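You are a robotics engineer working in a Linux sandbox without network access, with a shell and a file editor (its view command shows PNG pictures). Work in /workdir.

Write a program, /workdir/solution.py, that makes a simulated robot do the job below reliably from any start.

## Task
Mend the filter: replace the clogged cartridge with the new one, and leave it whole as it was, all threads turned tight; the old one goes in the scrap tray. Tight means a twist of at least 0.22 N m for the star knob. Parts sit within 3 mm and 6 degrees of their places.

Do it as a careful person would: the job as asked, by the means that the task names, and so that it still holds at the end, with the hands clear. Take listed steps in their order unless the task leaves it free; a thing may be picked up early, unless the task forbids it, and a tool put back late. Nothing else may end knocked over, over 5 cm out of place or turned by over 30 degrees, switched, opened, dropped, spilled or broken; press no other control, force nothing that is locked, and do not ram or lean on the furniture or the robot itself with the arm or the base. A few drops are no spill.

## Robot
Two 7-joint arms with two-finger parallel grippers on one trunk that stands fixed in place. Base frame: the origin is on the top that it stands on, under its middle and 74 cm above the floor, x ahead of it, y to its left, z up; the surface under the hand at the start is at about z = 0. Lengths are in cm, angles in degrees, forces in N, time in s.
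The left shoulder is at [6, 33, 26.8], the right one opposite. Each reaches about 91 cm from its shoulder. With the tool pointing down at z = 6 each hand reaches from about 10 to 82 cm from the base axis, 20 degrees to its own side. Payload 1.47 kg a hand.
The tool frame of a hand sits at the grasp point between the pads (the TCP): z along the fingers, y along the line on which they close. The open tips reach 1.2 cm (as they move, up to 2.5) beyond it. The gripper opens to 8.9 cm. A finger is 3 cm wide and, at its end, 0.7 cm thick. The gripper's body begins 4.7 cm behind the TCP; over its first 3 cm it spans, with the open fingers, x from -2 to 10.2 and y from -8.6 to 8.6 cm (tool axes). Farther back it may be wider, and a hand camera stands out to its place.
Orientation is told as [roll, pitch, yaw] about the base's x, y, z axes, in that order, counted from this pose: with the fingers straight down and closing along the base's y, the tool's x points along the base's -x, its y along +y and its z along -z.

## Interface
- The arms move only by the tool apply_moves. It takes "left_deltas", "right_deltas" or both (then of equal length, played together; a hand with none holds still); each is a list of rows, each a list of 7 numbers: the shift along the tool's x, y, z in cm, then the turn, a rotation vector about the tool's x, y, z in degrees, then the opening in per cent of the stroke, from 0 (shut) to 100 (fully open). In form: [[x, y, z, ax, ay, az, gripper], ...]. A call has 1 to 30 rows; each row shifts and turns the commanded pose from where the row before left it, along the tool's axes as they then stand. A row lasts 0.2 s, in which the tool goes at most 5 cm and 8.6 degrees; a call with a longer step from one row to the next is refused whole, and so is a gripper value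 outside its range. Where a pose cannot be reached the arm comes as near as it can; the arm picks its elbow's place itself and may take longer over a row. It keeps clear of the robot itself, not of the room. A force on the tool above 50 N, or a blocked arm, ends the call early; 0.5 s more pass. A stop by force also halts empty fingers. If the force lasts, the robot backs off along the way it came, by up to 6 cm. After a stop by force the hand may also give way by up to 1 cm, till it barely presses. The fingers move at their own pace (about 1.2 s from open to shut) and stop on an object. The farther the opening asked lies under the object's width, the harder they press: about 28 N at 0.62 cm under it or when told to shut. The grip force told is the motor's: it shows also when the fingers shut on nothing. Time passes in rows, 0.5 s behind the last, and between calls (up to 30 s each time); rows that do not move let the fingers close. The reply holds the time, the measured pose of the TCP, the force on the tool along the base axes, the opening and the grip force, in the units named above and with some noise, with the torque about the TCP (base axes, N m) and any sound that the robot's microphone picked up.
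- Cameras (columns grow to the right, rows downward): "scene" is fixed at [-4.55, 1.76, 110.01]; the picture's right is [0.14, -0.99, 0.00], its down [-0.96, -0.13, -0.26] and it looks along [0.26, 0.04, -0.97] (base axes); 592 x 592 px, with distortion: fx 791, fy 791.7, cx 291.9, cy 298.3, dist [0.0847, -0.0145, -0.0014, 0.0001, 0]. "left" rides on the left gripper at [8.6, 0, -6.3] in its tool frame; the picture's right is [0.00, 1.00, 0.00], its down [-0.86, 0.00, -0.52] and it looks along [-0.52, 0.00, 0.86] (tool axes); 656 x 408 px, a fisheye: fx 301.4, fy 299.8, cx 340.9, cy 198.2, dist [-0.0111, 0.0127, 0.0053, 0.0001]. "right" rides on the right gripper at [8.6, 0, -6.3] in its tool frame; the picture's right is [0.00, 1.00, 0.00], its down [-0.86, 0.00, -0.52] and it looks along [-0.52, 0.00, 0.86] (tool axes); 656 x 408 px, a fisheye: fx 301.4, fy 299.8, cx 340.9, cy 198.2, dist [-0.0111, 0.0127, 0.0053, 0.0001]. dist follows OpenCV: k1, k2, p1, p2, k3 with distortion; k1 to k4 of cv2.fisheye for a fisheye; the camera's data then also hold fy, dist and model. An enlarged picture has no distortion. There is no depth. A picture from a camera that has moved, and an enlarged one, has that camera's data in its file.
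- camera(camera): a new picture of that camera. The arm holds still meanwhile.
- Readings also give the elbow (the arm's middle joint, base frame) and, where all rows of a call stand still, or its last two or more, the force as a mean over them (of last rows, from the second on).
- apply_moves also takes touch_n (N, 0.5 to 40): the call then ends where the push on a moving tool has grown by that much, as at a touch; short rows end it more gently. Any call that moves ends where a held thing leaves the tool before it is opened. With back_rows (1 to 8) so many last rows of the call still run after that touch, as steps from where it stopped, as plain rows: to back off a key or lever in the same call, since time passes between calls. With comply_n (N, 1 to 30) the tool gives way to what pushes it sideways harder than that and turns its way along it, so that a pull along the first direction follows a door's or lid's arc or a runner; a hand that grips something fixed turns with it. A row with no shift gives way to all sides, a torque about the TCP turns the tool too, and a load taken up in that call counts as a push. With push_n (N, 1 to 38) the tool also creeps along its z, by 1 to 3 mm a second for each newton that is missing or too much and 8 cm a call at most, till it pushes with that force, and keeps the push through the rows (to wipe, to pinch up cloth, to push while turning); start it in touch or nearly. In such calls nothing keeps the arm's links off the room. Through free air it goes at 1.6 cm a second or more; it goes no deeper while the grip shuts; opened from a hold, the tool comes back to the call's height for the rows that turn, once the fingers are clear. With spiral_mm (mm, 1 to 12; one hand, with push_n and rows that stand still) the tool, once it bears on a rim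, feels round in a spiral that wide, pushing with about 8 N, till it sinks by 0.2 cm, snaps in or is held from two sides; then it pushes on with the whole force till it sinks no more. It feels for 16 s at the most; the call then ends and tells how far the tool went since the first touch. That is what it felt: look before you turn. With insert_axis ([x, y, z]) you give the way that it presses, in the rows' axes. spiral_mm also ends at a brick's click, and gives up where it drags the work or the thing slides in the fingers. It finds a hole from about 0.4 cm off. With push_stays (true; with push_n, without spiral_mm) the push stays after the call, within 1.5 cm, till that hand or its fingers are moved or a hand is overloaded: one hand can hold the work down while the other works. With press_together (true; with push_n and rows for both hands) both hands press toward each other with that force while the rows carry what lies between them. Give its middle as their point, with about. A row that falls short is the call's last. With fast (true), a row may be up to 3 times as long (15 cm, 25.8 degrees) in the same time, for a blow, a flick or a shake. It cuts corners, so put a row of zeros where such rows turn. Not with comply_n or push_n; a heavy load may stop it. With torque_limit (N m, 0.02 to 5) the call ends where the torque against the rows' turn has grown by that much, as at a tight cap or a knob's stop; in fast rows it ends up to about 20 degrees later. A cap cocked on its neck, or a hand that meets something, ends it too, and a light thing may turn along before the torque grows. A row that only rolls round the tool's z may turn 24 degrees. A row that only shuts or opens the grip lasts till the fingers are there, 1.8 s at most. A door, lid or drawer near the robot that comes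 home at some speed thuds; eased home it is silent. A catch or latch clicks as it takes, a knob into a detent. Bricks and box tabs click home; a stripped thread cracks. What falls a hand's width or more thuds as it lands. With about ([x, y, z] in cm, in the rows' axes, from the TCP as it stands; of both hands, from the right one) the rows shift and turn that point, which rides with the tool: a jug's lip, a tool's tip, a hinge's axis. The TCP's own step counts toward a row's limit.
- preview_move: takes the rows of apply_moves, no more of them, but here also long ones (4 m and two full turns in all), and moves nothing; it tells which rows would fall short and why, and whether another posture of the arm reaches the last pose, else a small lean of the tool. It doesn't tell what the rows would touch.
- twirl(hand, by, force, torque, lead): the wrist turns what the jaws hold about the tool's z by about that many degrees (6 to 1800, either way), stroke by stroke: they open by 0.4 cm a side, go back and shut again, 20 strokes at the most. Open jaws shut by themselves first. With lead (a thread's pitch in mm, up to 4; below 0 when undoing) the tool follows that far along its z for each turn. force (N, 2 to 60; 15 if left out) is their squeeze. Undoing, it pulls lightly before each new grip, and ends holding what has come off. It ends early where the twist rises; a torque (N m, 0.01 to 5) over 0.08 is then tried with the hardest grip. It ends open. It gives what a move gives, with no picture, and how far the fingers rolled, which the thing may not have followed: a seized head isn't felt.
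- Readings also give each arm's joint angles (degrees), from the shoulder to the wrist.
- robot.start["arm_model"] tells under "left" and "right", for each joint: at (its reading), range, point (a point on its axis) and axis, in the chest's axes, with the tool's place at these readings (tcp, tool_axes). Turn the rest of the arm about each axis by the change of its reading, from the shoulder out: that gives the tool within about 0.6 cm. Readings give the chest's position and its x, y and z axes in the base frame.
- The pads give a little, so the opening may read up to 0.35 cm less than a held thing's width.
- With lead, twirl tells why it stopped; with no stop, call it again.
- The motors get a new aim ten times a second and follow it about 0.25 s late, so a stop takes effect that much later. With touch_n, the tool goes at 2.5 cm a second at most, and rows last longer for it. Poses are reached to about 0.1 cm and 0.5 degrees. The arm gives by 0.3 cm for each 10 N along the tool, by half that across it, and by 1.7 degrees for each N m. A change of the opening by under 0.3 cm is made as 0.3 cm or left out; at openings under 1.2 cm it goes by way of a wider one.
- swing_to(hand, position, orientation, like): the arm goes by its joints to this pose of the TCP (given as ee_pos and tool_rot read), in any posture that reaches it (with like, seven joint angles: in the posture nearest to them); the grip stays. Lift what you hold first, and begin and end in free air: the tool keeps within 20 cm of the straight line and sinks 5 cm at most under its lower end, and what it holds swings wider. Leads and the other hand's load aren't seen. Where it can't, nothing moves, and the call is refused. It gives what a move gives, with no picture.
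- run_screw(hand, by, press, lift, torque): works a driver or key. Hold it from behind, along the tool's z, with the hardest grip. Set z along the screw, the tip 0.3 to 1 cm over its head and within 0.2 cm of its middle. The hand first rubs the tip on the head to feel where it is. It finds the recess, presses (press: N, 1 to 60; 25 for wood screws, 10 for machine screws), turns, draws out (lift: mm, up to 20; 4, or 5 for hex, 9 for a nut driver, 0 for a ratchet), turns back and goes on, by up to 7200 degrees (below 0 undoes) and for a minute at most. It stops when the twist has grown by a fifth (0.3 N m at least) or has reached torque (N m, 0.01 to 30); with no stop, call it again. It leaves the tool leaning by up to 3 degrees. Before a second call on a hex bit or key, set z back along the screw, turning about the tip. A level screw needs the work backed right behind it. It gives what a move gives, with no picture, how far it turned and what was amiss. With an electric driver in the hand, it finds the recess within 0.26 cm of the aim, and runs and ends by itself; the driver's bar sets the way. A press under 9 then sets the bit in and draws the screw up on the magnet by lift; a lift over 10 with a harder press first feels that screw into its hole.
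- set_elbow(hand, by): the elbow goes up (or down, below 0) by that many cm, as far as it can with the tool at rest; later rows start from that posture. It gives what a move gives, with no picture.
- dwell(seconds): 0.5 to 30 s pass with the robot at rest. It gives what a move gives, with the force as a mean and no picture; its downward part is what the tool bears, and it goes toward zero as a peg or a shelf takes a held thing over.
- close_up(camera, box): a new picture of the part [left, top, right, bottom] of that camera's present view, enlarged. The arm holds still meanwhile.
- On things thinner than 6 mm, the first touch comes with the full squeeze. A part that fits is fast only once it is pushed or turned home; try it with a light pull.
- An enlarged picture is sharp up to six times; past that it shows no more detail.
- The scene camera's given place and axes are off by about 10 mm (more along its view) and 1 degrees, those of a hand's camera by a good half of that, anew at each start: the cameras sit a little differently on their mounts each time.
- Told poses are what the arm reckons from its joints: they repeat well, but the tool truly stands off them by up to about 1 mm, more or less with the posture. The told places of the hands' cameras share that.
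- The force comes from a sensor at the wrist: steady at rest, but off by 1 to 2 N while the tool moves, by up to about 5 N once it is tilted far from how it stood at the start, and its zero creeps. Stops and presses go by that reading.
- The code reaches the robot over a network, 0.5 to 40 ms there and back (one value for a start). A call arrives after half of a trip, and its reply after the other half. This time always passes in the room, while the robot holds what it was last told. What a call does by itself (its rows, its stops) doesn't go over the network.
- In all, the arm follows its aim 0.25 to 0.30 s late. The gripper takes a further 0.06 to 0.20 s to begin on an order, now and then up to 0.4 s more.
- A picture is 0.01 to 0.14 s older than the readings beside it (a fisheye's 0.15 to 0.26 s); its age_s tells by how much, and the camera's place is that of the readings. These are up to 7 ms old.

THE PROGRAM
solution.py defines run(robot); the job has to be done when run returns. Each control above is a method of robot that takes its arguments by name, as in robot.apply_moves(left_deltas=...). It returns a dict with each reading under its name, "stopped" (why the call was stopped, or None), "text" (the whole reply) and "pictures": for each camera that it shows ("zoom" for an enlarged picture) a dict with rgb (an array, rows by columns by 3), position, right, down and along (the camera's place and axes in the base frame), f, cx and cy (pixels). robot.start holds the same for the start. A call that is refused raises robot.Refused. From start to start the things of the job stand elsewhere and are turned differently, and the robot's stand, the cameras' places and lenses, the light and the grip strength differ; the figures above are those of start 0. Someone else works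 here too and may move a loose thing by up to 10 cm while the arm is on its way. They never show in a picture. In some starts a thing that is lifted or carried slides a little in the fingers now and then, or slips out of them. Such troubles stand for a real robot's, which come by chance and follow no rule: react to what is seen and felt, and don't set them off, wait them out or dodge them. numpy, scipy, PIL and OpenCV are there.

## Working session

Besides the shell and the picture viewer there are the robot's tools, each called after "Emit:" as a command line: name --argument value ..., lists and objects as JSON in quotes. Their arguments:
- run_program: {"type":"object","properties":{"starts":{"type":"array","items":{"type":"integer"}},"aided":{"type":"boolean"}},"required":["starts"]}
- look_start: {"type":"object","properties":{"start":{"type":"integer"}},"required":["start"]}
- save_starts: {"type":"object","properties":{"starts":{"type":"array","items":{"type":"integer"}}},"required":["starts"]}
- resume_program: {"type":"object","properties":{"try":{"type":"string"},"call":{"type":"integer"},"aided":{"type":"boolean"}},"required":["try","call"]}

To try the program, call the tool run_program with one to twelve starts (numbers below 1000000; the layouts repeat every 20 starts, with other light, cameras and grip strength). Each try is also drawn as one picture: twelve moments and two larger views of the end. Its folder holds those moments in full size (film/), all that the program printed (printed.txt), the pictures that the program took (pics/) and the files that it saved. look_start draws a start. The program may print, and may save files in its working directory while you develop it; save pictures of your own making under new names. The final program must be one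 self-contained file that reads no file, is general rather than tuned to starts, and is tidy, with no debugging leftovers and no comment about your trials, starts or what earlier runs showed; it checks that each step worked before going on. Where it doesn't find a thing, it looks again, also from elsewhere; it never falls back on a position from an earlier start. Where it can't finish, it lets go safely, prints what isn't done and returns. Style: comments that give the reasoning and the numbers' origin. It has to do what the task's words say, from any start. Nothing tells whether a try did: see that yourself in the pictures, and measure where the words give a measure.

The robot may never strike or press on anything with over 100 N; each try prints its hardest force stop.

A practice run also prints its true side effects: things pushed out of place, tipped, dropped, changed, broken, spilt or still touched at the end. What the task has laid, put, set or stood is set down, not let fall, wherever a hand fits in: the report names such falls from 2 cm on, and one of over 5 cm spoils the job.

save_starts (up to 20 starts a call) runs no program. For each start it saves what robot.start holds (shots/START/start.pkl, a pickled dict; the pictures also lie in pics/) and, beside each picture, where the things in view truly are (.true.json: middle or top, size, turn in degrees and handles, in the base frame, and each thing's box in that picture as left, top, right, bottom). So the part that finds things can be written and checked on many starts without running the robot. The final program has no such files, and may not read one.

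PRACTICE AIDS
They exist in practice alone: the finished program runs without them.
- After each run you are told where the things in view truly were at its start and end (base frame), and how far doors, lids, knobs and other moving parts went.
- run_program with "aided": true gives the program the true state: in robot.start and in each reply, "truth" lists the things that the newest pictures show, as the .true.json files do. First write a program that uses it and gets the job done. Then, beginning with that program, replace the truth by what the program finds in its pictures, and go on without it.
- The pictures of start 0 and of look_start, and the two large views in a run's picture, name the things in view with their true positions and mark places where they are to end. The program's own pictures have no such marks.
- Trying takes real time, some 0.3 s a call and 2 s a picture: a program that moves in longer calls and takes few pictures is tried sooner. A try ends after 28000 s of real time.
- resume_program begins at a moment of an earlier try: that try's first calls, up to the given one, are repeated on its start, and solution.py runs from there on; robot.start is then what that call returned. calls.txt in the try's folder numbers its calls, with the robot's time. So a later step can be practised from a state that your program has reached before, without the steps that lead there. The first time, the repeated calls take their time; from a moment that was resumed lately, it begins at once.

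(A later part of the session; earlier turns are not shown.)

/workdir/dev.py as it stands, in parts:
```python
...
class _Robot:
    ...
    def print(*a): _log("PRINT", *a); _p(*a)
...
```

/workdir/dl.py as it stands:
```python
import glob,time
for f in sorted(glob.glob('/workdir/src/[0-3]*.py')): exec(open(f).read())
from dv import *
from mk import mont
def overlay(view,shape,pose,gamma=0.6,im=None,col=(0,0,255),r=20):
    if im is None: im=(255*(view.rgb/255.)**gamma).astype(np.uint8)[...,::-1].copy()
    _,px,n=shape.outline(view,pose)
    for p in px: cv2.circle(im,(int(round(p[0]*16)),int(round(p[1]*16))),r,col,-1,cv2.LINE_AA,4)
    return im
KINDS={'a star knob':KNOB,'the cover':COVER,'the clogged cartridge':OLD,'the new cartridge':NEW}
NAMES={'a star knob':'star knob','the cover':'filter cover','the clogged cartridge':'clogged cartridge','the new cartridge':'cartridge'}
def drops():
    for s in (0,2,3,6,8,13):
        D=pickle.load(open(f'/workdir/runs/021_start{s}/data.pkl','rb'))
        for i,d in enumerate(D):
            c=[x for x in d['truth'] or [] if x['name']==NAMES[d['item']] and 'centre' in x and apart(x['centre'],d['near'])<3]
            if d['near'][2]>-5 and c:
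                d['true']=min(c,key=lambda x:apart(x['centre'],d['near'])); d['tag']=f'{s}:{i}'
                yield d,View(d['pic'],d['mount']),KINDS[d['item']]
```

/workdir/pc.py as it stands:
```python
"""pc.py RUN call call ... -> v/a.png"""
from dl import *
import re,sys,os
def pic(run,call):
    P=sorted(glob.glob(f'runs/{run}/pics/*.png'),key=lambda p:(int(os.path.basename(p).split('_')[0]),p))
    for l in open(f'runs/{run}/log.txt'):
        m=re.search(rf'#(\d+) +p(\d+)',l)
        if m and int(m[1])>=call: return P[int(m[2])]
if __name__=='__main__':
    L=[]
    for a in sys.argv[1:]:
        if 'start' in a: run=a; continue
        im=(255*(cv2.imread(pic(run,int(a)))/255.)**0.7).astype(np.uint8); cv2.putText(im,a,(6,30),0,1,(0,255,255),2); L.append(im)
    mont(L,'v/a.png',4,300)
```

Emit:
run_program --starts '[100,103,104,105,106,112,113,114,115,116,117,118]' --aided true

```text
start 100: the program ran to its end; ended at 1470 s after 483 calls; force stops 0; side effects: none; picture: runs/040_start100/film.png
truly, at the start (base frame, cm): cartridge middle [34.1, 32.8, 3.2], turned 28.0 degrees; filter cover middle [29.0, 12.0, 7.7], turned -90.0 degrees; star knob middle [29.0, 18.2, 12.0], turned -90.0 degrees; star knob middle [29.0, 5.8, 12.0], turned -90.0 degrees; clogged cartridge middle [29.0, 12.0, 6.2], turned -90.0 degrees; scrap tray top [21.6, -13.9, 0.4], turned -72.0 degrees; leaflet middle [54.5, 0.7, 13.3], turned -73.0 degrees; scrap tray middle [21.6, -13.9, 1.5], turned -72.0 degrees
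truly, at the end (base frame, cm): cartridge middle [29.0, 12.0, 6.2], turned -61.0 degrees; filter cover middle [29.0, 12.0, 7.7], turned -90.0 degrees; star knob middle [29.0, 18.2, 12.0], turned 54.0 degrees; star knob middle [29.0, 5.8, 12.0], turned 80.0 degrees; clogged cartridge middle [21.1, -13.0, 3.6], turned -123.0 degrees; scrap tray top [21.6, -13.9, 0.4], turned -72.0 degrees; white strainer block middle [25.5, -80.5, 0.7], turned -90.0 degrees

start 103: the program ran to its end; ended at 1540 s after 516 calls; force stops 0; side effects: none; picture: runs/040_start103/film.png
truly, at the start (base frame, cm): cartridge middle [36.2, 16.7, 3.2], turned 149.0 degrees; filter cover middle [24.0, 7.0, 7.7], turned -90.0 degrees; star knob middle [24.0, 13.2, 12.0], turned -90.0 degrees; star knob middle [24.0, 0.8, 12.0], turned -90.0 degrees; clogged cartridge middle [24.0, 7.0, 6.2], turned -90.0 degrees; scrap tray top [19.9, -18.3, 0.4], turned -101.0 degrees; leaflet middle [56.8, 10.9, 13.3], turned -84.0 degrees; scrap tray middle [19.9, -18.3, 1.5], turned -101.0 degrees
truly, at the end (base frame, cm): cartridge middle [24.0, 7.0, 6.2], turned -165.0 degrees; filter cover middle [24.0, 6.9, 7.6], turned -90.0 degrees; star knob middle [24.0, 13.2, 12.0], turned 53.0 degrees; star knob middle [24.0, 0.8, 12.0], turned 67.0 degrees; clogged cartridge middle [20.3, -17.0, 3.6], turned -102.0 degrees; scrap tray top [19.9, -18.3, 0.4], turned -101.0 degrees; white strainer block middle [20.5, -85.5, 0.7], turned -90.0 degrees

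start 104: the program ran to its end; ended at 1518 s after 522 calls; force stops 0; side effects: none; picture: runs/040_start104/film.png
truly, at the start (base frame, cm): cartridge middle [37.0, 27.9, 3.2], turned -174.0 degrees; filter cover middle [29.0, 12.0, 7.7], turned -90.0 degrees; star knob middle [29.0, 18.2, 12.0], turned -90.0 degrees; star knob middle [29.0, 5.8, 12.0], turned -90.0 degrees; clogged cartridge middle [29.0, 12.0, 6.2], turned -90.0 degrees; scrap tray top [20.6, -15.0, 0.4], turned -84.0 degrees; leaflet middle [58.3, 17.3, 13.3], turned -107.0 degrees
truly, at the end (base frame, cm): cartridge middle [29.0, 12.0, 6.2], turned 97.0 degrees; filter cover middle [29.0, 12.0, 7.7], turned -90.0 degrees; star knob middle [29.0, 18.2, 12.0], turned 50.0 degrees; star knob middle [29.0, 5.8, 12.0], turned 70.0 degrees; clogged cartridge middle [21.0, -16.0, 3.6], turned -124.0 degrees; scrap tray top [20.6, -15.0, 0.4], turned -84.0 degrees; white strainer block middle [25.5, -80.5, 0.7], turned -90.0 degrees

start 105: the program ran to its end; ended at 3372 s after 1377 calls; force stops 0; side effects: rinse knob0 on the floor; picture: runs/040_start105/film.png
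truly, at the start (base frame, cm): cartridge middle [17.3, 10.7, 3.2], turned 130.0 degrees; filter cover middle [29.0, 2.0, 7.7], turned -90.0 degrees; star knob middle [29.0, 8.2, 12.0], turned -90.0 degrees; star knob middle [29.0, -4.2, 12.0], turned -90.0 degrees; clogged cartridge middle [29.0, 2.0, 6.2], turned -90.0 degrees; scrap tray top [22.2, -25.7, 0.4], turned -67.0 degrees; leaflet middle [54.1, 2.2, 13.3], turned -105.0 degrees; scrap tray middle [22.2, -25.7, 1.5], turned -67.0 degrees
truly, at the end (base frame, cm): cartridge middle [29.0, 2.0, 6.2], turned 140.0 degrees; filter cover middle [29.0, 2.0, 7.7], turned -89.0 degrees; star knob middle [29.0, -4.2, 12.0], turned -84.0 degrees; clogged cartridge middle [25.1, -27.1, 3.6], turned -131.0 degrees; scrap tray top [22.2, -25.7, 0.4], turned -67.0 degrees
Stopped: the first knob cannot be gripped. Not done: screw the first knob on; turn both knobs tight.

start 106: the program ran to its end; ended at 1478 s after 492 calls; force stops 0; side effects: none; picture: runs/040_start106/film.png
truly, at the start (base frame, cm): cartridge middle [23.3, 28.2, 3.2], turned -108.0 degrees; filter cover middle [29.0, 12.0, 7.7], turned -90.0 degrees; star knob middle [29.0, 18.2, 12.0], turned -90.0 degrees; star knob middle [29.0, 5.8, 12.0], turned -90.0 degrees; clogged cartridge middle [29.0, 12.0, 6.2], turned -90.0 degrees; scrap tray top [17.3, -15.0, 0.4], turned -74.0 degrees; leaflet middle [56.2, 1.3, 13.3], turned -98.0 degrees; scrap tray middle [17.3, -15.0, 1.5], turned -74.0 degrees
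truly, at the end (base frame, cm): cartridge middle [29.0, 12.0, 6.2], turned -58.0 degrees; filter cover middle [29.0, 12.0, 7.7], turned -90.0 degrees; star knob middle [29.0, 18.2, 12.0], turned 72.0 degrees; star knob middle [29.0, 5.8, 12.0], turned 43.0 degrees; clogged cartridge middle [17.1, -14.0, 3.6], turned -91.0 degrees; scrap tray top [17.3, -15.0, 0.4], turned -74.0 degrees; white strainer block middle [25.5, -80.5, 0.7], turned -90.0 degrees

start 112: the program ran to its end; ended at 1561 s after 510 calls; force stops 0; side effects: none; picture: runs/040_start112/film.png
truly, at the start (base frame, cm): cartridge middle [24.9, 25.0, 3.2], turned -70.0 degrees; filter cover middle [29.0, 2.0, 7.7], turned -90.0 degrees; star knob middle [29.0, 8.2, 12.0], turned -90.0 degrees; star knob middle [29.0, -4.2, 12.0], turned -90.0 degrees; clogged cartridge middle [29.0, 2.0, 6.2], turned -90.0 degrees; scrap tray top [28.2, -21.2, 0.4], turned -63.0 degrees; leaflet middle [56.6, 0.9, 13.3], turned -75.0 degrees; scrap tray middle [28.2, -21.2, 1.5], turned -63.0 degrees
truly, at the end (base frame, cm): cartridge middle [29.0, 2.0, 6.2], turned -144.0 degrees; filter cover middle [29.0, 2.0, 7.7], turned -90.0 degrees; star knob middle [29.0, 8.2, 12.0], turned 55.0 degrees; star knob middle [29.0, -4.2, 12.0], turned -103.0 degrees; clogged cartridge middle [28.2, -22.1, 3.6], turned -122.0 degrees; scrap tray top [28.2, -21.2, 0.4], turned -63.0 degrees

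start 113: the program ran to its end; ended at 1501 s after 485 calls; force stops 0; side effects: none; picture: runs/040_start113/film.png
truly, at the start (base frame, cm): cartridge middle [33.2, 26.9, 3.2], turned 146.0 degrees; filter cover middle [29.0, 12.0, 7.7], turned -90.0 degrees; star knob middle [29.0, 18.2, 12.0], turned -90.0 degrees; star knob middle [29.0, 5.8, 12.0], turned -90.0 degrees; clogged cartridge middle [29.0, 12.0, 6.2], turned -90.0 degrees; scrap tray top [19.7, -14.3, 0.4], turned -96.0 degrees; leaflet middle [53.5, 4.2, 13.3], turned -94.0 degrees; scrap tray middle [19.7, -14.3, 1.5], turned -96.0 degrees
truly, at the end (base frame, cm): cartridge middle [29.0, 12.0, 6.2], turned 35.0 degrees; filter cover middle [29.0, 12.0, 7.7], turned -90.0 degrees; star knob middle [29.0, 18.2, 12.0], turned -144.0 degrees; star knob middle [29.0, 5.8, 12.0], turned 73.0 degrees; clogged cartridge middle [19.9, -16.0, 3.6], turned -98.0 degrees; scrap tray top [19.7, -14.3, 0.4], turned -96.0 degrees; white strainer block middle [25.5, -80.5, 0.7], turned -90.0 degrees

start 114: the program ran to its end; ended at 1492 s after 499 calls; force stops 0; side effects: none; picture: runs/040_start114/film.png
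truly, at the start (base frame, cm): cartridge middle [22.5, 25.5, 3.2], turned 36.0 degrees; filter cover middle [29.0, 2.0, 7.7], turned -90.0 degrees; star knob middle [29.0, 8.2, 12.0], turned -90.0 degrees; star knob middle [29.0, -4.2, 12.0], turned -90.0 degrees; clogged cartridge middle [29.0, 2.0, 6.2], turned -90.0 degrees; scrap tray top [26.6, -24.1, 0.4], turned -85.0 degrees; leaflet middle [50.3, -1.3, 13.3], turned -86.0 degrees; scrap tray middle [26.6, -24.1, 1.5], turned -85.0 degrees
truly, at the end (base frame, cm): cartridge middle [29.0, 2.0, 6.2], turned -33.0 degrees; filter cover middle [29.0, 2.0, 7.7], turned -90.0 degrees; star knob middle [29.0, 8.2, 12.0], turned 56.0 degrees; star knob middle [29.0, -4.2, 12.0], turned 40.0 degrees; clogged cartridge middle [27.1, -23.9, 3.6], turned -131.0 degrees; scrap tray top [26.6, -24.1, 0.4], turned -85.0 degrees

start 115: the program ran to its end; ended at 1532 s after 531 calls; force stops 0; side effects: none; picture: runs/040_start115/film.png
truly, at the start (base frame, cm): cartridge middle [17.6, 15.5, 3.2], turned 103.0 degrees; filter cover middle [29.0, 7.0, 7.7], turned -90.0 degrees; star knob middle [29.0, 13.2, 12.0], turned -90.0 degrees; star knob middle [29.0, 0.8, 12.0], turned -90.0 degrees; clogged cartridge middle [29.0, 7.0, 6.2], turned -90.0 degrees; scrap tray top [25.0, -12.7, 0.4], turned -91.0 degrees; leaflet middle [57.5, -2.6, 13.3], turned -98.0 degrees; scrap tray middle [25.0, -12.7, 1.5], turned -91.0 degrees
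truly, at the end (base frame, cm): cartridge middle [29.0, 7.0, 6.2], turned 93.0 degrees; filter cover middle [29.0, 7.0, 7.7], turned -90.0 degrees; star knob middle [29.0, 13.2, 12.0], turned 118.0 degrees; star knob middle [29.0, 0.8, 12.0], turned 61.0 degrees; clogged cartridge middle [24.0, -14.0, 3.6], turned -118.0 degrees; scrap tray top [25.0, -12.7, 0.4], turned -91.0 degrees; white strainer block middle [25.5, -85.5, 0.7], turned -90.0 degrees

start 116: the program ran to its end; ended at 26 s after 16 calls; force stops 0; side effects: none; picture: runs/040_start116/film.png
truly, at the start (base frame, cm): cartridge middle [33.1, 22.2, 3.2], turned 134.0 degrees; filter cover middle [29.0, 2.0, 7.7], turned -90.0 degrees; star knob middle [29.0, 8.2, 12.0], turned -90.0 degrees; star knob middle [29.0, -4.2, 12.0], turned -90.0 degrees; clogged cartridge middle [29.0, 2.0, 6.2], turned -90.0 degrees; scrap tray top [26.7, -27.1, 0.4], turned -50.0 degrees; leaflet middle [60.9, 11.3, 13.3], turned -90.0 degrees; scrap tray middle [26.7, -27.1, 1.5], turned -50.0 degrees
truly, at the end (base frame, cm): cartridge middle [33.1, 22.2, 3.2], turned 134.0 degrees; filter cover middle [29.0, 2.0, 7.7], turned -90.0 degrees; star knob middle [29.0, 8.2, 12.0], turned -90.0 degrees; star knob middle [29.0, -4.2, 12.0], turned -90.0 degrees; clogged cartridge middle [29.0, 2.0, 6.2], turned -90.0 degrees; scrap tray top [26.7, -27.1, 0.4], turned -50.0 degrees
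Stopped: the left arm cannot get to [30.  2. 34.]. Not done: find the filter, the new cartridge and the tray; take the first knob off; take the second knob off; take the cover off; put the clogged cartridge in the tray; seat the new cartridge; put the cover on; screw the second knob on; screw the first knob on; turn both knobs tight.

start 117: the program ran to its end; ended at 1286 s after 398 calls; force stops 0; side effects: none; picture: runs/040_start117/film.png
truly, at the start (base frame, cm): cartridge middle [30.0, 29.1, 3.2], turned 19.0 degrees; filter cover middle [24.0, -3.0, 7.7], turned -90.0 degrees; star knob middle [24.0, 3.2, 12.0], turned -90.0 degrees; star knob middle [24.0, -9.2, 12.0], turned -90.0 degrees; clogged cartridge middle [24.0, -3.0, 6.2], turned -90.0 degrees; scrap tray top [29.5, -31.1, 0.4], turned -111.0 degrees; leaflet middle [46.4, 3.8, 13.3], turned -85.0 degrees; scrap tray middle [29.5, -31.1, 1.5], turned -111.0 degrees
truly, at the end (base frame, cm): cartridge middle [30.0, 29.1, 3.2], turned 19.0 degrees; filter cover middle [24.0, -2.9, 7.7], turned -90.0 degrees; star knob middle [26.5, -12.2, 1.7], turned -82.0 degrees; star knob middle [23.8, 14.1, 1.5], turned -112.0 degrees; clogged cartridge middle [24.0, -3.0, 6.2], turned -90.0 degrees; scrap tray top [29.5, -31.1, 0.4], turned -111.0 degrees
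Stopped: the second knob cannot be gripped. Not done: take the second knob off; take the cover off; put the clogged cartridge in the tray; seat the new cartridge; put the cover on; screw the second knob on; screw the first knob on; turn both knobs tight.

start 118: the program ran to its end; ended at 1572 s after 546 calls; force stops 0; side effects: none; picture: runs/040_start118/film.png
truly, at the start (base frame, cm): cartridge middle [16.7, 23.1, 3.2], turned -67.0 degrees; filter cover middle [24.0, -8.0, 7.7], turned -90.0 degrees; star knob middle [24.0, -1.8, 12.0], turned -90.0 degrees; star knob middle [24.0, -14.2, 12.0], turned -90.0 degrees; clogged cartridge middle [24.0, -8.0, 6.2], turned -90.0 degrees; scrap tray top [24.7, -32.1, 0.4], turned -97.0 degrees; leaflet middle [58.8, 3.5, 13.3], turned -88.0 degrees; scrap tray middle [24.7, -32.1, 1.5], turned -97.0 degrees
truly, at the end (base frame, cm): cartridge middle [24.0, -8.0, 6.2], turned -123.0 degrees; filter cover middle [24.0, -8.0, 7.7], turned -90.0 degrees; star knob middle [24.0, -1.8, 12.0], turned -95.0 degrees; star knob middle [24.0, -14.2, 12.0], turned -116.0 degrees; clogged cartridge middle [26.2, -33.0, 3.6], turned -144.0 degrees; scrap tray top [24.7, -32.1, 0.4], turned -97.0 degrees
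```

```bash
cd /workdir; ./ev 040 130 10; cat runs/040_start116/log.txt | cut -c1-200; tail -8 runs/040_start116/calls.txt | cut -c1-220
```

```text
== 040_start100 1469.7 #483 p85  END cpu 33.969060106
== 040_start103 1539.9 #516 p89  END cpu 36.902211009
 863.6 #314 p58  close_on(new, G(left h5.5 turn 100 lean 0)) -> False 
 877.4 #322 p59  search(new, [36.28, 16.76, 3.2])
== 040_start104 1518.4 #522 p93  END cpu 39.034077722
 957.3 #381 p72  well_held() -> False 
 990.7 #405 p77  fit_load -> False 
== 040_start105 3372.2 #1377 p324 END cpu 654.607387993
1232.1 #442 p78  STOP apply_moves stopped in row 5 (left hand): the held thing left the tool; the commanded pose is now the measur
1232.1 #442 p78  SOUND heard: thud
1234.6 #444 p78  search(first, [32.88, 16.66, 22.97])
1304.1 #490 p87  fit_load -> False 
1365.9 #533 p94  fit_load -> False 
1400.2 #554 p96  STOP apply_moves stopped in row 5 (left hand): the held thing left the tool; the commanded pose is now the measur
1402.5 #556 p96  search(first, [33.7, 18.63, 14.29])
1411.3 #562 p98  nudge(first)
1454.4 #575 p98  search(first, [39.67, 9.16, 1.68])
1464.6 #581 p100  nudge(first)
== 040_start106 1478.4 #492 p84  END cpu 34.984134903
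== 040_start112 1561.3 #510 p88  END cpu 55.721149503
 917.8 #347 p64  STOP apply_moves stopped in row 1 (left hand): the held thing left the tool; the commanded pose is now the measur
 920.2 #349 p64  search(cover, [30.05, 43.01, 14.39])
== 040_start113 1501.3 #485 p85  END cpu 34.925117114
== 040_start114 1491.8 #499 p86  END cpu 35.35181292
== 040_start115 1532.0 #531 p94  END cpu 101.368423072
 649.5 #175 p37  STOP apply_moves stopped in row 23 (left hand): the held thing left the tool; the commanded pose is now the measu
 649.5 #175 p37  SOUND heard: thud
 651.8 #177 p37  search(second, [31.16, 28.28, 22.93])
 744.4 #243 p48  STOP apply_moves stopped in row 4 (left hand): the held thing left the tool; the commanded pose is now the measur
 746.7 #245 p48  search(cover, [28.97, 6.94, 23.42])
== 040_start116   26.1 #16  p5   END cpu 1.430365517
  23.2 #15  p5  PRINT Stopped: the left arm cannot get to [30.  2. 34.]. Not done: find the filter, the new cartridge and the tray
== 040_start117 1285.8 #398 p80  END cpu 152.806691969
 692.2 #173 p35  STOP apply_moves stopped in row 29 (right hand): the held thing left the tool; the commanded pose is now the meas
 692.2 #173 p35  SOUND heard: thud
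 694.8 #175 p35  search(second, [38.66, -20.04, 23.06])
 799.2 #221 p54  nudge(second)
 842.2 #234 p54  search(second, [26.99, -12.37, 1.3])
 905.0 #260 p64  nudge(second)
 936.0 #272 p64  search(second, [26.38, -12.34, 1.61])
 998.6 #299 p74  nudge(second)
1028.9 #310 p74  search(second, [26.39, -12.34, 1.65])
1279.6 #396 p80  !! pick Trouble the second knob cannot be gripped
== 040_start118 1572.0 #546 p96  END cpu 57.17944144
 895.3 #337 p63  fit_load -> False 
 973.2 #388 p71  close_on(cover, G(right h10.8 turn 0 lean 0)) -> False 
 983.0 #396 p72  search(cover, [45.07, -29.09, 8.0])
   0.0 #0   p2   park(left)
   3.6 #1   p2    swing([14.29, 63.91, 38.0], tool(-105)) -> None [14.26, 63.95, 37.98] gap 8.87 rolled 
   3.6 #1   p2   park(right)
   8.5 #3   p2    swing([14.29, -63.91, 38.0], tool(105)) -> None [14.31, -63.89, 37.95] gap 8.87 rolled 
  18.2 #7   p3   elbow [-175.1, -60.7, -32.4, 133.0, -28.5, 101.8, 38.8]
  20.2 #11  p5   fit_standing(rise=1.00) -> (P[29.57, 1.6, 2.74] tilt 0.0 spin 90, 0.57) 
  20.2 #11  p5   calibrate()
  23.2 #15  p5    swing([29.57, 1.6, 34.0], tool(147)) -> None [-6.03, 11.57, 34.04] gap 8.87 rolled 
  23.2 #15  p5   !! calibrate Blocked the left arm cannot get to [30.  2. 34.]
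  23.2 #15  p5   PRINT Stopped: the left arm cannot get to [30.  2. 34.]. Not done: find the filter, the new cartridge and the tray; take the first knob off; take the second knob off; take the cover o
  23.2 #15  p5   park(left)
  26.1 #16  p5    swing([14.29, 63.91, 38.0], tool(-105)) -> None [14.34, 63.9, 37.99] gap 8.87 rolled 
  26.1 #16  p5   END cpu 1.430365517
8 19.2 s dwell
9 19.2 s camera
10 20.2 s dwell
11 20.2 s close_up
12 21.5 s apply_moves
13 22.2 s apply_moves
14 23.2 s apply_moves
15 26.1 s swing_to
```

```bash
cd /workdir && cat rc; head -8 runs/040_start116/calls.txt; ls runs/040_start116 runs/040_start116/pics; python -c "
import pickle
s=pickle.load(open('shots/16/start.pkl','rb'))
print(s['left_ee_pos'],s['left_joint angles'],s['right_ee_pos'],s['right_joint angles']); print(s['arm_model']['left']['range'], s['arm_model']['left']['point'][0])"; grep -h "park(left)" -A1 runs/040_start1*/log.txt | grep swing | head -3; grep -h elbow runs/040_start1*/log.txt | awk '{$1="";print}' | sort -t'#' -k2 -n | head -12
```

```text
#!/bin/bash
# recovery story of one try
/workdir/lg $1 400 | cut -c8- | grep -E "INJECT|STOP|SOUND|PRINT|nudge\(|search\(|fit_fallen| fl |choose_grasp|close_on|free_spot|check_load\(\) -> False|well_held\(\) -> False|fit_load ->|set_down ->|set_aside ->|is_seated|is_in_tray|Traceback|!! (pick|search)|Error" | sed 's/choose_grasp([^)]*)[^>]*>/cg/; s/free_spot(.*) -> S/free /; s/fit_fallen(\([^)]*\), (\([^)]*\)))/ff[\2]/; s/close_on(.*) ->/close/; s/; the commanded.*//; s/  */ /g; s/ p[0-9]* / /' | sed -n "${2:-1,200}p" | cut -c1-${3:-170}
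1 3.6 s swing_to
2 4.4 s apply_moves
3 8.5 s swing_to
4 8.5 s camera
5 15.1 s apply_moves
6 17.1 s apply_moves
7 18.2 s set_elbow
8 19.2 s dwell
runs/040_start116:
calls.txt
film
film.png
log.txt
pics
printed.txt
solution.py

runs/040_start116/pics:
000_left.json
000_left.png
000_right.json
000_right.png
000_scene.json
000_scene.png
005_scene.json
005_scene.png
011_left.json
011_left.png
014_zoom.json
014_zoom.png
[36.35, 14.41, 31.51] [63.7, -27.2, -25.6, 125.7, -11.6, 79.4, -137.4] [37.61, -10.98, 41.26] [47.6, -16.0, -10.2, 102.7, -2.8, 93.1, -142.3]
[[-175.0, 175.0], [-116.0, 118.0], [-175.0, 175.0], [-3.0, 181.0], [-175.0, 175.0], [-95.0, 178.0], [-175.0, 175.0]] [6.0, 33.0, 0.0]
   3.8 #1   p2    swing([14.27, 63.92, 38.0], tool(-105)) -> None [14.3, 63.91, 38.02] gap 8.88 rolled 
 112.1 #64  p17   swing([14.27, 63.92, 38.0], tool(-105)) -> None [14.23, 63.95, 38.0] gap 8.88 rolled 
1469.7 #483 p85   swing([14.27, 63.92, 38.0], tool(-105)) -> None [14.26, 63.92, 37.98] gap 4.97 rolled 
 #5 p3 elbow [12.8, -35.2, 20.3, 127.7, 11.4, 86.0, -12.6]
 #5 p3 elbow [27.7, -32.7, 16.6, 127.0, 8.9, 84.9, -9.6]
 #5 p3 elbow [54.5, -34.8, -0.6, 129.7, -0.3, 85.1, 0.6]
 #6 p3 elbow [18.0, -21.9, 27.7, 117.4, 10.1, 82.2, -9.7]
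 #6 p3 elbow [21.6, -33.7, 14.1, 127.9, 7.8, 85.1, -8.7]
 #6 p3 elbow [40.3, -27.8, 13.8, 124.0, 6.4, 83.3, -6.5]
 #6 p3 elbow [44.0, -26.4, 4.3, 123.6, 1.9, 82.7, -2.1]
 #7 p3 elbow [-175.1, -60.7, -32.4, 133.0, -28.5, 101.8, 38.8]
 #7 p3 elbow [12.1, 23.1, 19.9, 69.4, -7.6, 88.6, 4.5]
 #7 p3 elbow [12.2, -21.0, 35.0, 115.1, 12.0, 82.5, -11.1]
 #7 p3 elbow [12.8, -20.5, 35.1, 114.8, 11.7, 82.2, -10.8]
 #7 p3 elbow [18.1, -31.6, 19.5, 125.7, 10.0, 84.4, -10.2]
```

View /workdir/runs/040_start116/film.png

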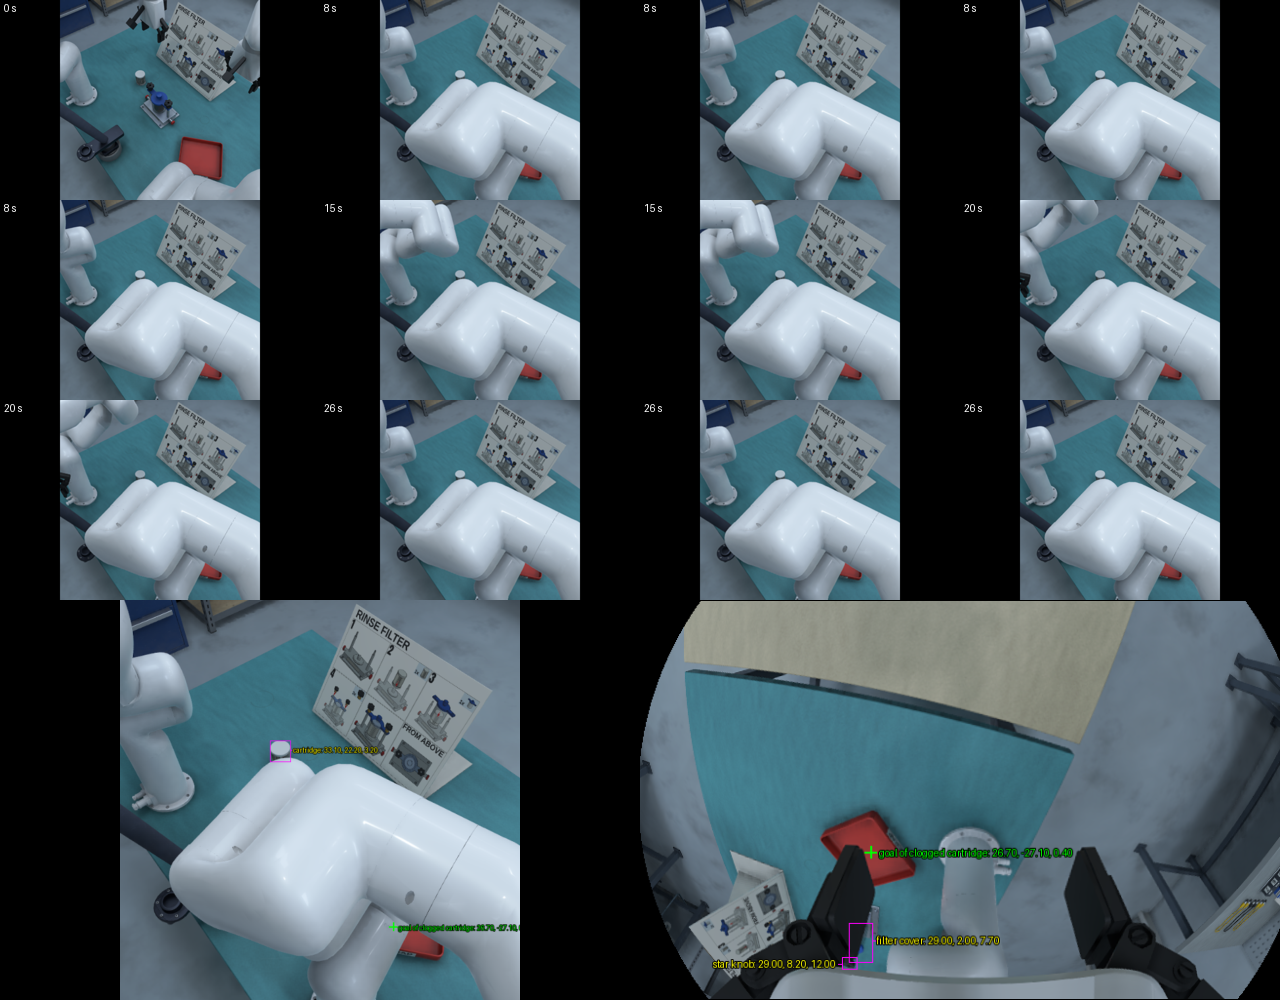

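```bash
cd /workdir && ./tl 040_start117 150 400 100 'elbow|^#[0-9]+ +p[0-9]+ +(fl|fit_held|pick\(|set_aside\(|set_down\(|lower\(|let_go\(|swing|park)'
```

```text
#150 fh 0.82 
#150 check_load() -> True held P[0.02, 0.03, 2.79] tilt 178.4 spin -119 lean -1.3 gap 3.37
#150 lower -> 0.07 
#155 fs (P[23.89, 13.92, 0.0] spin -172, 0.89) 
#155 set_down -> True 
#155 set_aside -> True 
#155 unscrew(1)
#163 fs (P[24.03, 3.05, 10.59] spin 30, 0.87) 
#164 fd(13.39, 0.50) -> False [24.1, 3.0, 13.45] gap 5.03
#169 twirl(-1800, torque=0.80) -> [24.06, 3.21, 13.65] gap 5.03 rolled -890.0
#170 twirl(-1800, torque=0.80) -> [24.05, 3.14, 13.89] gap 5.03 rolled -700.0
#171 twirl(-1800, torque=0.80) -> it has come off its thread and is still held [24.09, 3.12, 14.69] gap 3.37 rolled -720.0
#171 free ([46.0, -32.0, 0.0] yaw -179 tilt 0 most 30) 
#173 STOP apply_moves stopped in row 29 (right hand): the held thing left the tool; the commanded pose is now the measured one
#173 SOUND heard: thud
#173 !! set_aside Slipped 
#175 search(second, [38.66, -20.04, 23.06])
#181 ff[27.4, -12.4, 3.0] (P[28.0, -11.6, 1.02] tilt 83.9 spin -173, 0.60) TRUE star k off [-0.48, 0.32, -0.52] tilt 90
#183 ff[9.4, -15.2, 3.0] (P[6.53, -16.22, 1.39] tilt 91.9 spin 85, 0.36) TRUE star k off [-20.33, -2.63, -0.36] tilt 90
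#185 ff[41.0, -13.6, 3.0] (P[39.18, -12.7, 1.08] tilt 97.3 spin 5, 0.65) TRUE star k off [13.66, -0.47, -0.81] tilt 90
#190 ff[49.4, -48.0, 3.0] (P[48.6, -47.41, 3.56] tilt 30.8 spin 119, 0.40) TRUE scrap off [18.72, -15.64, 3.35] tilt 0
#192 ff[38.6, -26.8, 3.0] (P[37.92, -27.45, 0.42] tilt 19.5 spin -122, 0.43) TRUE scrap off [8.12, 4.05, 0.33] tilt 0
#194 ff[41.4, -14.0, 3.0] (P[43.35, -13.71, 1.24] tilt 21.1 spin 174, 0.46) TRUE star k off [15.82, -1.55, 0.94] tilt 90
#201 ff[27.0, -12.8, 3.0] (P[28.3, -11.84, 2.58] tilt 82.0 spin -159, 0.66) TRUE star k off [-0.09, -0.26, 1.09] tilt 90
#203 ff[41.0, -13.2, 3.0] (P[42.53, -11.84, 1.17] tilt 94.9 spin -175, 0.52) TRUE star k off [14.04, 0.14, -0.66] tilt 90
#205 ff[25.0, -6.8, 3.0] (P[24.95, -4.33, 1.5] tilt 67.6 spin 180, 0.51) TRUE clogge off [-0.44, -1.32, -4.12] tilt 0
#210 ff[27.0, -12.0, 3.0] (P[27.25, -13.76, 3.54] tilt 89.8 spin 101, 0.65) TRUE star k off [-0.02, -0.19, 1.85] tilt 90
#212 ff[5.0, -15.2, 3.0] (P[2.56, -16.61, 1.95] tilt 91.6 spin 98, 0.40) TRUE star k off [-24.66, -3.02, 0.2] tilt 90
#214 ff[41.8, -14.8, 3.0] (P[42.57, -13.41, 2.72] tilt 87.8 spin -176, 0.63) TRUE star k off [14.08, -1.42, 1.08] tilt 90
#219 ff[51.8, -38.0, 3.0] (P[51.07, -37.67, 3.67] tilt 42.4 spin 132, 0.39) TRUE scrap off [20.89, -5.82, 3.28] tilt 0
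#221 ff[26.6, -12.0, 3.0] (P[28.52, -11.94, 1.33] tilt 90.9 spin -164, 0.74) TRUE star k off [0.07, -0.25, -0.4] tilt 90
#221 cg (right h1.5 turn 270 lean 0) 
#221 nudge(second)
#227 fd(10.65, 0.50) -> False [30.19, -12.57, 10.68] gap 0.0
#229 fd(3.15, 0.20) -> False [30.21, -12.59, 3.13] gap 0.0
#234 search(second, [26.99, -12.37, 1.3])
#240 ff[26.2, -12.0, 3.0] (P[26.67, -13.22, 5.68] tilt 94.5 spin 95, 0.71) TRUE star k off [0.05, 0.47, 3.87] tilt 90
#242 ff[5.4, -1.2, 3.0] (P[7.09, -2.86, 3.93] tilt 50.8 spin 158, 0.32) TRUE clogge off [-17.99, 0.58, -1.32] tilt 0
#244 ff[23.4, -51.6, 3.0] (P[20.87, -51.91, 2.97] tilt 90.1 spin -11, 0.46) TRUE scrap off [-7.16, -21.1, 1.46] tilt 0
#249 ff[25.8, -12.4, 3.0] (P[25.89, -13.74, 1.41] tilt 91.0 spin 92, 0.66) TRUE star k off [-0.67, -0.04, -0.31] tilt 90
#251 ff[29.0, 25.6, 3.0] (P[31.33, 27.96, 1.65] tilt 90.2 spin 165, 0.70) TRUE cartri off [-0.13, -0.76, -1.55] tilt 0
#253 ff[48.6, -44.4, 3.0] (P[51.94, -43.9, 2.73] tilt 90.1 spin -138, 0.54) TRUE scrap off [21.32, -13.8, 1.23] tilt 0
#260 ff[26.2, -12.4, 3.0] (P[27.95, -12.13, 1.61] tilt 89.9 spin -172, 0.83) TRUE star k off [-0.04, -0.13, -0.09] tilt 90
#260 cg (right h1.5 turn 270 lean -15) 
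#260 nudge(second)
#265 fd(10.96, 0.50) -> False [29.64, -12.54, 10.96] gap 0.0
#267 fd(3.46, 0.20) -> False [29.66, -12.56, 3.42] gap 0.0
#272 search(second, [26.38, -12.34, 1.61])
#278 ff[26.2, -11.6, 3.0] (P[27.77, -11.84, 1.56] tilt 82.6 spin -173, 0.69) TRUE star k off [-0.2, 0.17, 0.06] tilt 90
#280 ff[5.4, -1.2, 3.0] (P[7.03, -0.25, 3.32] tilt 52.0 spin -174, 0.35) TRUE clogge off [-18.14, 2.64, -1.96] tilt 0
#282 ff[23.8, -51.2, 3.0] (P[25.57, -52.41, 2.92] tilt 88.8 spin 169, 0.45) TRUE scrap off [-5.4, -21.02, 1.45] tilt 0
#288 ff[25.8, -12.4, 3.0] (P[25.93, -13.83, 1.55] tilt 93.9 spin 97, 0.71) TRUE star k off [-0.74, -0.14, -0.26] tilt 90
#290 ff[29.0, 25.6, 3.0] (P[27.27, 27.94, 3.28] tilt 90.3 spin -16, 0.70) TRUE cartri off [-1.29, -1.58, 0.07] tilt 0
#292 ff[49.0, -44.4, 3.0] (P[51.74, -43.37, 2.47] tilt 89.9 spin -138, 0.53) TRUE scrap off [21.13, -13.27, 0.97] tilt 0
#299 ff[26.2, -12.4, 3.0] (P[27.96, -12.13, 1.67] tilt 90.4 spin -172, 0.83) TRUE star k off [-0.03, -0.13, -0.05] tilt 90
#299 cg (right h1.5 turn 270 lean -15) 
#299 nudge(second)
#303 fd(10.99, 0.50) -> False [29.69, -12.51, 11.02] gap 0.0
#305 fd(3.49, 0.20) -> False [29.68, -12.48, 3.45] gap 0.0
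#310 search(second, [26.39, -12.34, 1.65])
#316 ff[26.2, -12.0, 3.0] (P[27.78, -11.83, 1.63] tilt 82.8 spin -172, 0.68) TRUE star k off [-0.19, 0.16, 0.12] tilt 90
#318 ff[5.4, -1.2, 3.0] (P[6.94, -0.14, 3.19] tilt 52.3 spin -173, 0.35) TRUE clogge off [-18.24, 2.72, -2.1] tilt 0
#320 ff[23.4, -51.2, 3.0] (P[25.21, -53.34, 1.89] tilt 89.7 spin 170, 0.45) TRUE scrap off [-5.77, -21.97, 0.4] tilt 0
#326 ff[25.8, -12.4, 3.0] (P[26.03, -13.84, 1.25] tilt 93.6 spin 97, 0.75) TRUE star k off [-0.66, -0.16, -0.54] tilt 90
#326 cg (right h2.8 turn 180 lean 30) 
#330 fd(9.84, 0.50) -> True [25.79, -11.78, 12.14] gap 4.85
#330 cg (right h2.8 turn 0 lean -15) 
#337 fd(9.73, 0.50) -> True [25.73, -11.42, 12.52] gap 4.88
#337 cg (left h1.5 turn 270 lean 30) 
#345 fd(9.84, 0.50) -> True [26.62, -12.34, 12.66] gap 4.44
#345 cg (left h2.8 turn 0 lean -25) 
#352 fd(9.82, 0.50) -> True [25.7, -11.65, 12.3] gap 4.85
#352 cg (right h1.5 turn 270 lean 15) 
#359 fd(9.73, 0.50) -> True [26.26, -12.32, 12.71] gap 4.44
#359 cg (right h2.8 turn 0 lean 0) 
#366 fd(9.42, 0.50) -> True [25.68, -11.07, 12.8] gap 4.85
#366 cg (right h1.5 turn 90 lean 0) 
#371 fd(9.42, 0.50) -> True [25.85, -12.37, 12.87] gap 4.44
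#371 cg (left h2.8 turn 0 lean 15) 
#378 fd(9.73, 0.50) -> True [25.69, -10.82, 13.12] gap 4.85
#378 cg (left h1.5 turn 270 lean -15) 
#383 fd(9.73, 0.50) -> True [25.47, -12.41, 13.2] gap 4.4
#383 cg (right h2.8 turn 180 lean 30) 
#390 fd(9.84, 0.50) -> True [25.67, -11.73, 12.13] gap 4.85
#390 cg (right h1.5 turn 270 lean -25) 
#396 fd(9.82, 0.50) -> True [25.21, -12.45, 13.26] gap 4.44
#396 !! pick Trouble the second knob cannot be gripped
#396 PRINT Stopped: the second knob cannot be gripped. Not done: take the second knob off; take the cover off; put the clogged cartridg
#398 END cpu 152.806691969
```

```bash
cd /workdir && python pc.py 040_start117 181 201 221 240 260 288 316 326; sed -n '224,234p;262,272p' runs/040_start117/calls.txt | tr '\n' ';'
```

```text
224 814.8 s apply_moves;225 818.8 s apply_moves;226 819.7 s set_elbow;227 825.3 s apply_moves;228 831.9 s apply_moves;229 834.0 s apply_moves;230 836.0 s apply_moves;231 836.7 s apply_moves;232 839.3 s apply_moves;233 841.5 s apply_moves;234 842.2 s apply_moves;262 911.2 s apply_moves;263 913.0 s apply_moves;264 914.1 s set_elbow;265 919.7 s apply_moves;266 926.2 s apply_moves;267 928.4 s apply_moves;268 929.9 s apply_moves;269 930.7 s apply_moves;270 933.3 s apply_moves;271 935.3 s apply_moves;272 936.0 s apply_moves;
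```

View /workdir/v/a.png

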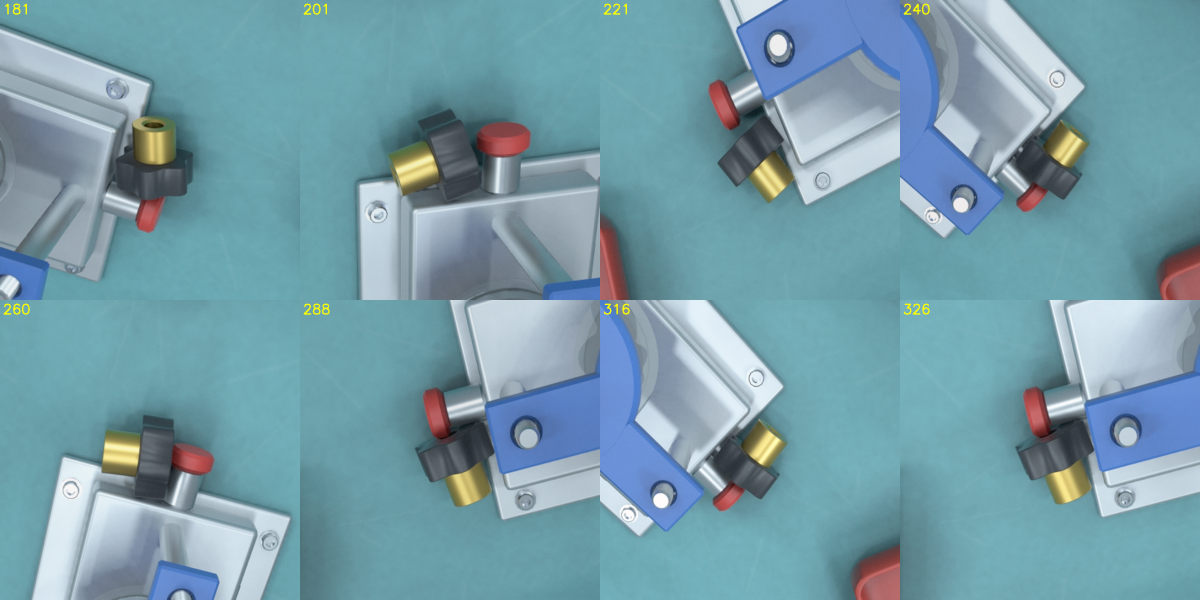

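```bash
cd /workdir && ./tl 040_start105 436 760 120 'elbow|^#[0-9]+ +p[0-9]+ +(fl|fit_held|pick\(|set_aside\(|set_down\(|lower\(|let_go\(|swing|park|fh)'
```

```text
#440 close True 
#440 fit_load(-1, 11.20, 14.00)
#442 STOP apply_moves stopped in row 5 (left hand): the held thing left the tool; the commanded pose is now the measured one
#442 SOUND heard: thud
#442 !! fit_load Slipped 
#444 search(first, [32.88, 16.66, 22.97])
#450 ff[37.8, 15.6, 3.0] (P[36.02, 16.6, 1.55] tilt 89.7 spin -31, 0.80) TRUE star k off [0.1, 0.02, -0.14] tilt 90
#450 cg (left h1.5 turn 270 lean 15) 
#455 fd(10.28, 0.50) -> False [37.06, 15.43, 10.35] gap 4.41
#463 fd(3.27, 0.20) -> False [37.27, 15.53, 3.28] gap 4.41
#467 close True 
#467 fit_load(-1, 11.20, 14.00)
#469 check_load() -> True held P[-0.14, -1.55, 1.51] tilt 89.8 spin 90 lean 179.9 gap 3.01
#469 free ([34.0, 19.0, 0.0] yaw -127 tilt 90 most 30) 
#476 check_load() -> True held P[-0.2, -1.58, 1.53] tilt 89.8 spin 90 lean 174.3 gap 3.01
#479 fd(6.19, 0.50) -> False [34.21, 19.12, 6.32] gap 3.01
#481 check_load() -> True held P[-0.13, -1.57, 1.52] tilt 89.9 spin 90 lean 161.2 gap 3.01
#483 fd(2.57, 0.20) -> True [34.18, 19.01, 3.48] gap 3.01
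#485 check_load() -> True held P[-0.09, -1.57, 1.48] tilt 89.7 spin 90 lean 171.5 gap 3.01
#485 lower -> 0.35 
#490 set_down -> True 
#490 set_aside -> False 
#490 fit_load -> False 
#490 cg (left h1.5 turn 270 lean 0) 
#495 fd(10.15, 0.50) -> False [33.66, 18.43, 10.28] gap 4.38
#503 fd(2.68, 0.20) -> False [33.65, 18.48, 2.59] gap 4.38
#507 close True 
#507 fit_load(-1, 11.20, 14.00)
#509 check_load() -> True held P[0.3, -1.59, 0.78] tilt 90.3 spin 90 lean -1.5 gap 3.01
#509 free ([34.0, 19.0, 0.0] yaw -127 tilt 90 most 30) 
#516 check_load() -> True held P[0.3, -1.58, 0.78] tilt 90.2 spin 90 lean -2.9 gap 3.01
#519 fd(5.50, 0.50) -> False [33.85, 18.73, 5.4] gap 3.01
#521 check_load() -> True held P[0.32, -1.6, 0.86] tilt 90.1 spin 90 lean -29.3 gap 3.01
#526 fd(1.93, 0.20) -> True [33.93, 18.62, 2.8] gap 3.01
#528 check_load() -> True held P[0.32, -1.58, 0.87] tilt 89.6 spin 90 lean -174.8 gap 3.01
#528 lower -> 0.21 
#533 set_down -> True 
#533 set_aside -> False 
#533 fit_load -> False 
#533 cg (left h1.5 turn 270 lean 0) 
#538 fd(10.12, 0.50) -> False [33.79, 18.58, 9.99] gap 4.38
#545 fd(2.59, 0.20) -> False [33.77, 18.47, 2.5] gap 4.38
#551 close True 
#551 fit_load(-1, 11.20, 14.00)
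#553 check_load() -> True held P[0.31, -1.61, 0.62] tilt 90.2 spin 90 lean -6.1 gap 3.01
#553 free ([34.0, 19.0, 0.0] yaw -127 tilt 90 most 30) 
#554 STOP apply_moves stopped in row 5 (left hand): the held thing left the tool; the commanded pose is now the measured one
#554 !! set_aside Slipped 
#554 !! fit_load Slipped 
#556 search(first, [33.7, 18.63, 14.29])
#562 ff[39.8, 9.2, 3.0] (P[39.36, 10.56, 1.01] tilt 65.0 spin -77, 0.79) TRUE star k off [0.05, 0.14, 0.14] tilt 65
#562 cg (left h2.8 turn 0 lean 0) 
#562 nudge(first)
#567 fd(11.03, 0.50) -> False [38.74, 14.56, 11.07] gap 0.0
#569 fd(3.53, 0.20) -> False [38.74, 14.51, 3.6] gap 0.0
#575 search(first, [39.67, 9.16, 1.68])
#581 ff[40.6, 4.4, 3.0] (P[40.08, 6.05, 0.9] tilt 65.7 spin -78, 0.80) TRUE star k off [0.07, 0.02, 0.01] tilt 66
#581 cg (left h2.8 turn 0 lean -15) 
#581 nudge(first)
#586 fd(10.78, 0.50) -> False [39.77, 7.83, 10.96] gap 0.0
#588 fd(3.28, 0.20) -> True [39.79, 7.94, 4.57] gap 0.0
#592 fd(10.78, 0.50) -> False [40.2, 10.62, 10.8] gap 0.0
#594 fd(3.28, 0.20) -> False [40.22, 10.67, 3.34] gap 0.0
#600 search(first, [40.39, 4.64, 1.55])
#606 ff[40.2, -0.4, 3.0] (P[39.37, 1.23, 0.91] tilt 65.9 spin -73, 0.79) TRUE star k off [0.07, 0.03, 0.02] tilt 66
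#606 cg (right h2.8 turn 0 lean 0) 
#607 nudge(first)
#615 fd(11.12, 0.50) -> False [39.12, 3.69, 11.2] gap 0.0
#617 fd(3.62, 0.20) -> False [39.17, 3.73, 3.59] gap 0.0
#623 search(first, [39.8, -0.15, 1.56])
#629 ff[41.0, -2.4, 3.0] (P[39.59, -1.68, 0.98] tilt 65.4 spin -48, 0.76) TRUE star k off [-0.0, 0.1, 0.11] tilt 66
#629 cg (left h1.5 turn 90 lean 0) 
#636 fd(10.21, 0.50) -> False [40.47, -2.68, 10.31] gap 4.41
#640 fd(2.64, 0.20) -> True [40.51, -2.83, 4.5] gap 4.38
#641 close False 
#641 cg (left h1.5 turn 90 lean -15) 
#648 fd(10.44, 0.50) -> False [40.13, -3.1, 10.4] gap 4.41
#654 fd(2.97, 0.20) -> True [40.12, -3.19, 3.74] gap 4.38
#655 close False 
#655 cg (right h2.8 turn 0 lean 0) 
#664 fd(10.17, 0.50) -> False [41.18, -3.66, 10.11] gap 4.76
#668 fd(2.42, 0.20) -> True [41.26, -3.63, 4.72] gap 4.76
#669 close False 
#669 cg (left h1.5 turn 90 lean -25) 
#678 fd(10.32, 0.50) -> False [39.67, -3.32, 10.41] gap 4.41
#684 fd(3.07, 0.20) -> False [40.01, -3.27, 3.13] gap 4.41
#688 close True 
#688 fit_load(-1, 11.20, 14.00)
#690 check_load() -> True held P[0.1, 1.58, 1.55] tilt 90.5 spin -90 lean -18.6 gap 3.01
#690 free ([34.0, 19.0, 0.0] yaw 153 tilt 90 most 30) 
#698 check_load() -> True held P[0.25, 1.52, 1.5] tilt 90.0 spin -90 lean -93.5 gap 3.01
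#701 fd(6.17, 0.50) -> False [33.72, 19.15, 6.21] gap 3.01
#703 check_load() -> True held P[0.24, 1.55, 1.45] tilt 90.0 spin -90 lean -91.6 gap 3.01
#705 fd(2.52, 0.20) -> True [33.86, 19.13, 3.39] gap 3.01
#707 check_load() -> True held P[0.31, 1.51, 1.47] tilt 89.9 spin -90 lean -98.9 gap 3.01
#707 lower -> 0.19 
#712 set_down -> True 
#712 set_aside -> False 
#712 fit_load -> False 
#712 cg (left h2.8 turn 180 lean -25) 
#718 fd(10.63, 0.50) -> False [33.67, 21.4, 10.61] gap 4.76
#723 fd(3.08, 0.20) -> False [33.61, 21.42, 3.08] gap 4.76
#730 close True 
#730 fit_load(-1, 11.20, 14.00)
#732 check_load() -> True held P[-2.6, -0.02, 2.77] tilt 115.2 spin -0 lean 64.8 gap 3.33
#732 free ([57.0, 44.0, 0.0] yaw -168 tilt 0 most 65) 
#740 check_load() -> True held P[-2.6, -0.02, 2.78] tilt 114.4 spin -0 lean 65.6 gap 3.33
#742 STOP apply_moves stopped in row 14 (left hand): the held thing left the tool; the commanded pose is now the measured one
#742 SOUND heard: thud
#742 !! fd Slipped 
#742 !! set_aside Slipped 
#742 !! fit_load Slipped 
#743 SOUND heard: thud, thud
#744 search(first, [55.64, 43.65, 16.43])
#750 ff[34.2, 23.6, 3.0] (P[36.81, 23.28, 5.14] tilt 90.0 spin 124, 0.50) TRUE cartri off [6.97, 22.52, -1.06] tilt 0
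#752 ff[28.2, 52.8, 3.0] (P[30.3, 54.16, 4.95] tilt 89.2 spin -100, 0.51) TRUE cartri off [1.04, 50.68, -1.22] tilt 0
#754 ff[53.4, 24.4, 3.0] (P[55.06, 24.62, 2.4] tilt 64.4 spin -162, 0.43) TRUE cartri off [24.77, 22.2, -3.15] tilt 0
#759 ff[53.4, 24.8, 3.0] (P[54.65, 24.95, 0.87] tilt 70.1 spin -143, 0.47) TRUE cartri off [24.52, 22.11, -4.83] tilt 0
```

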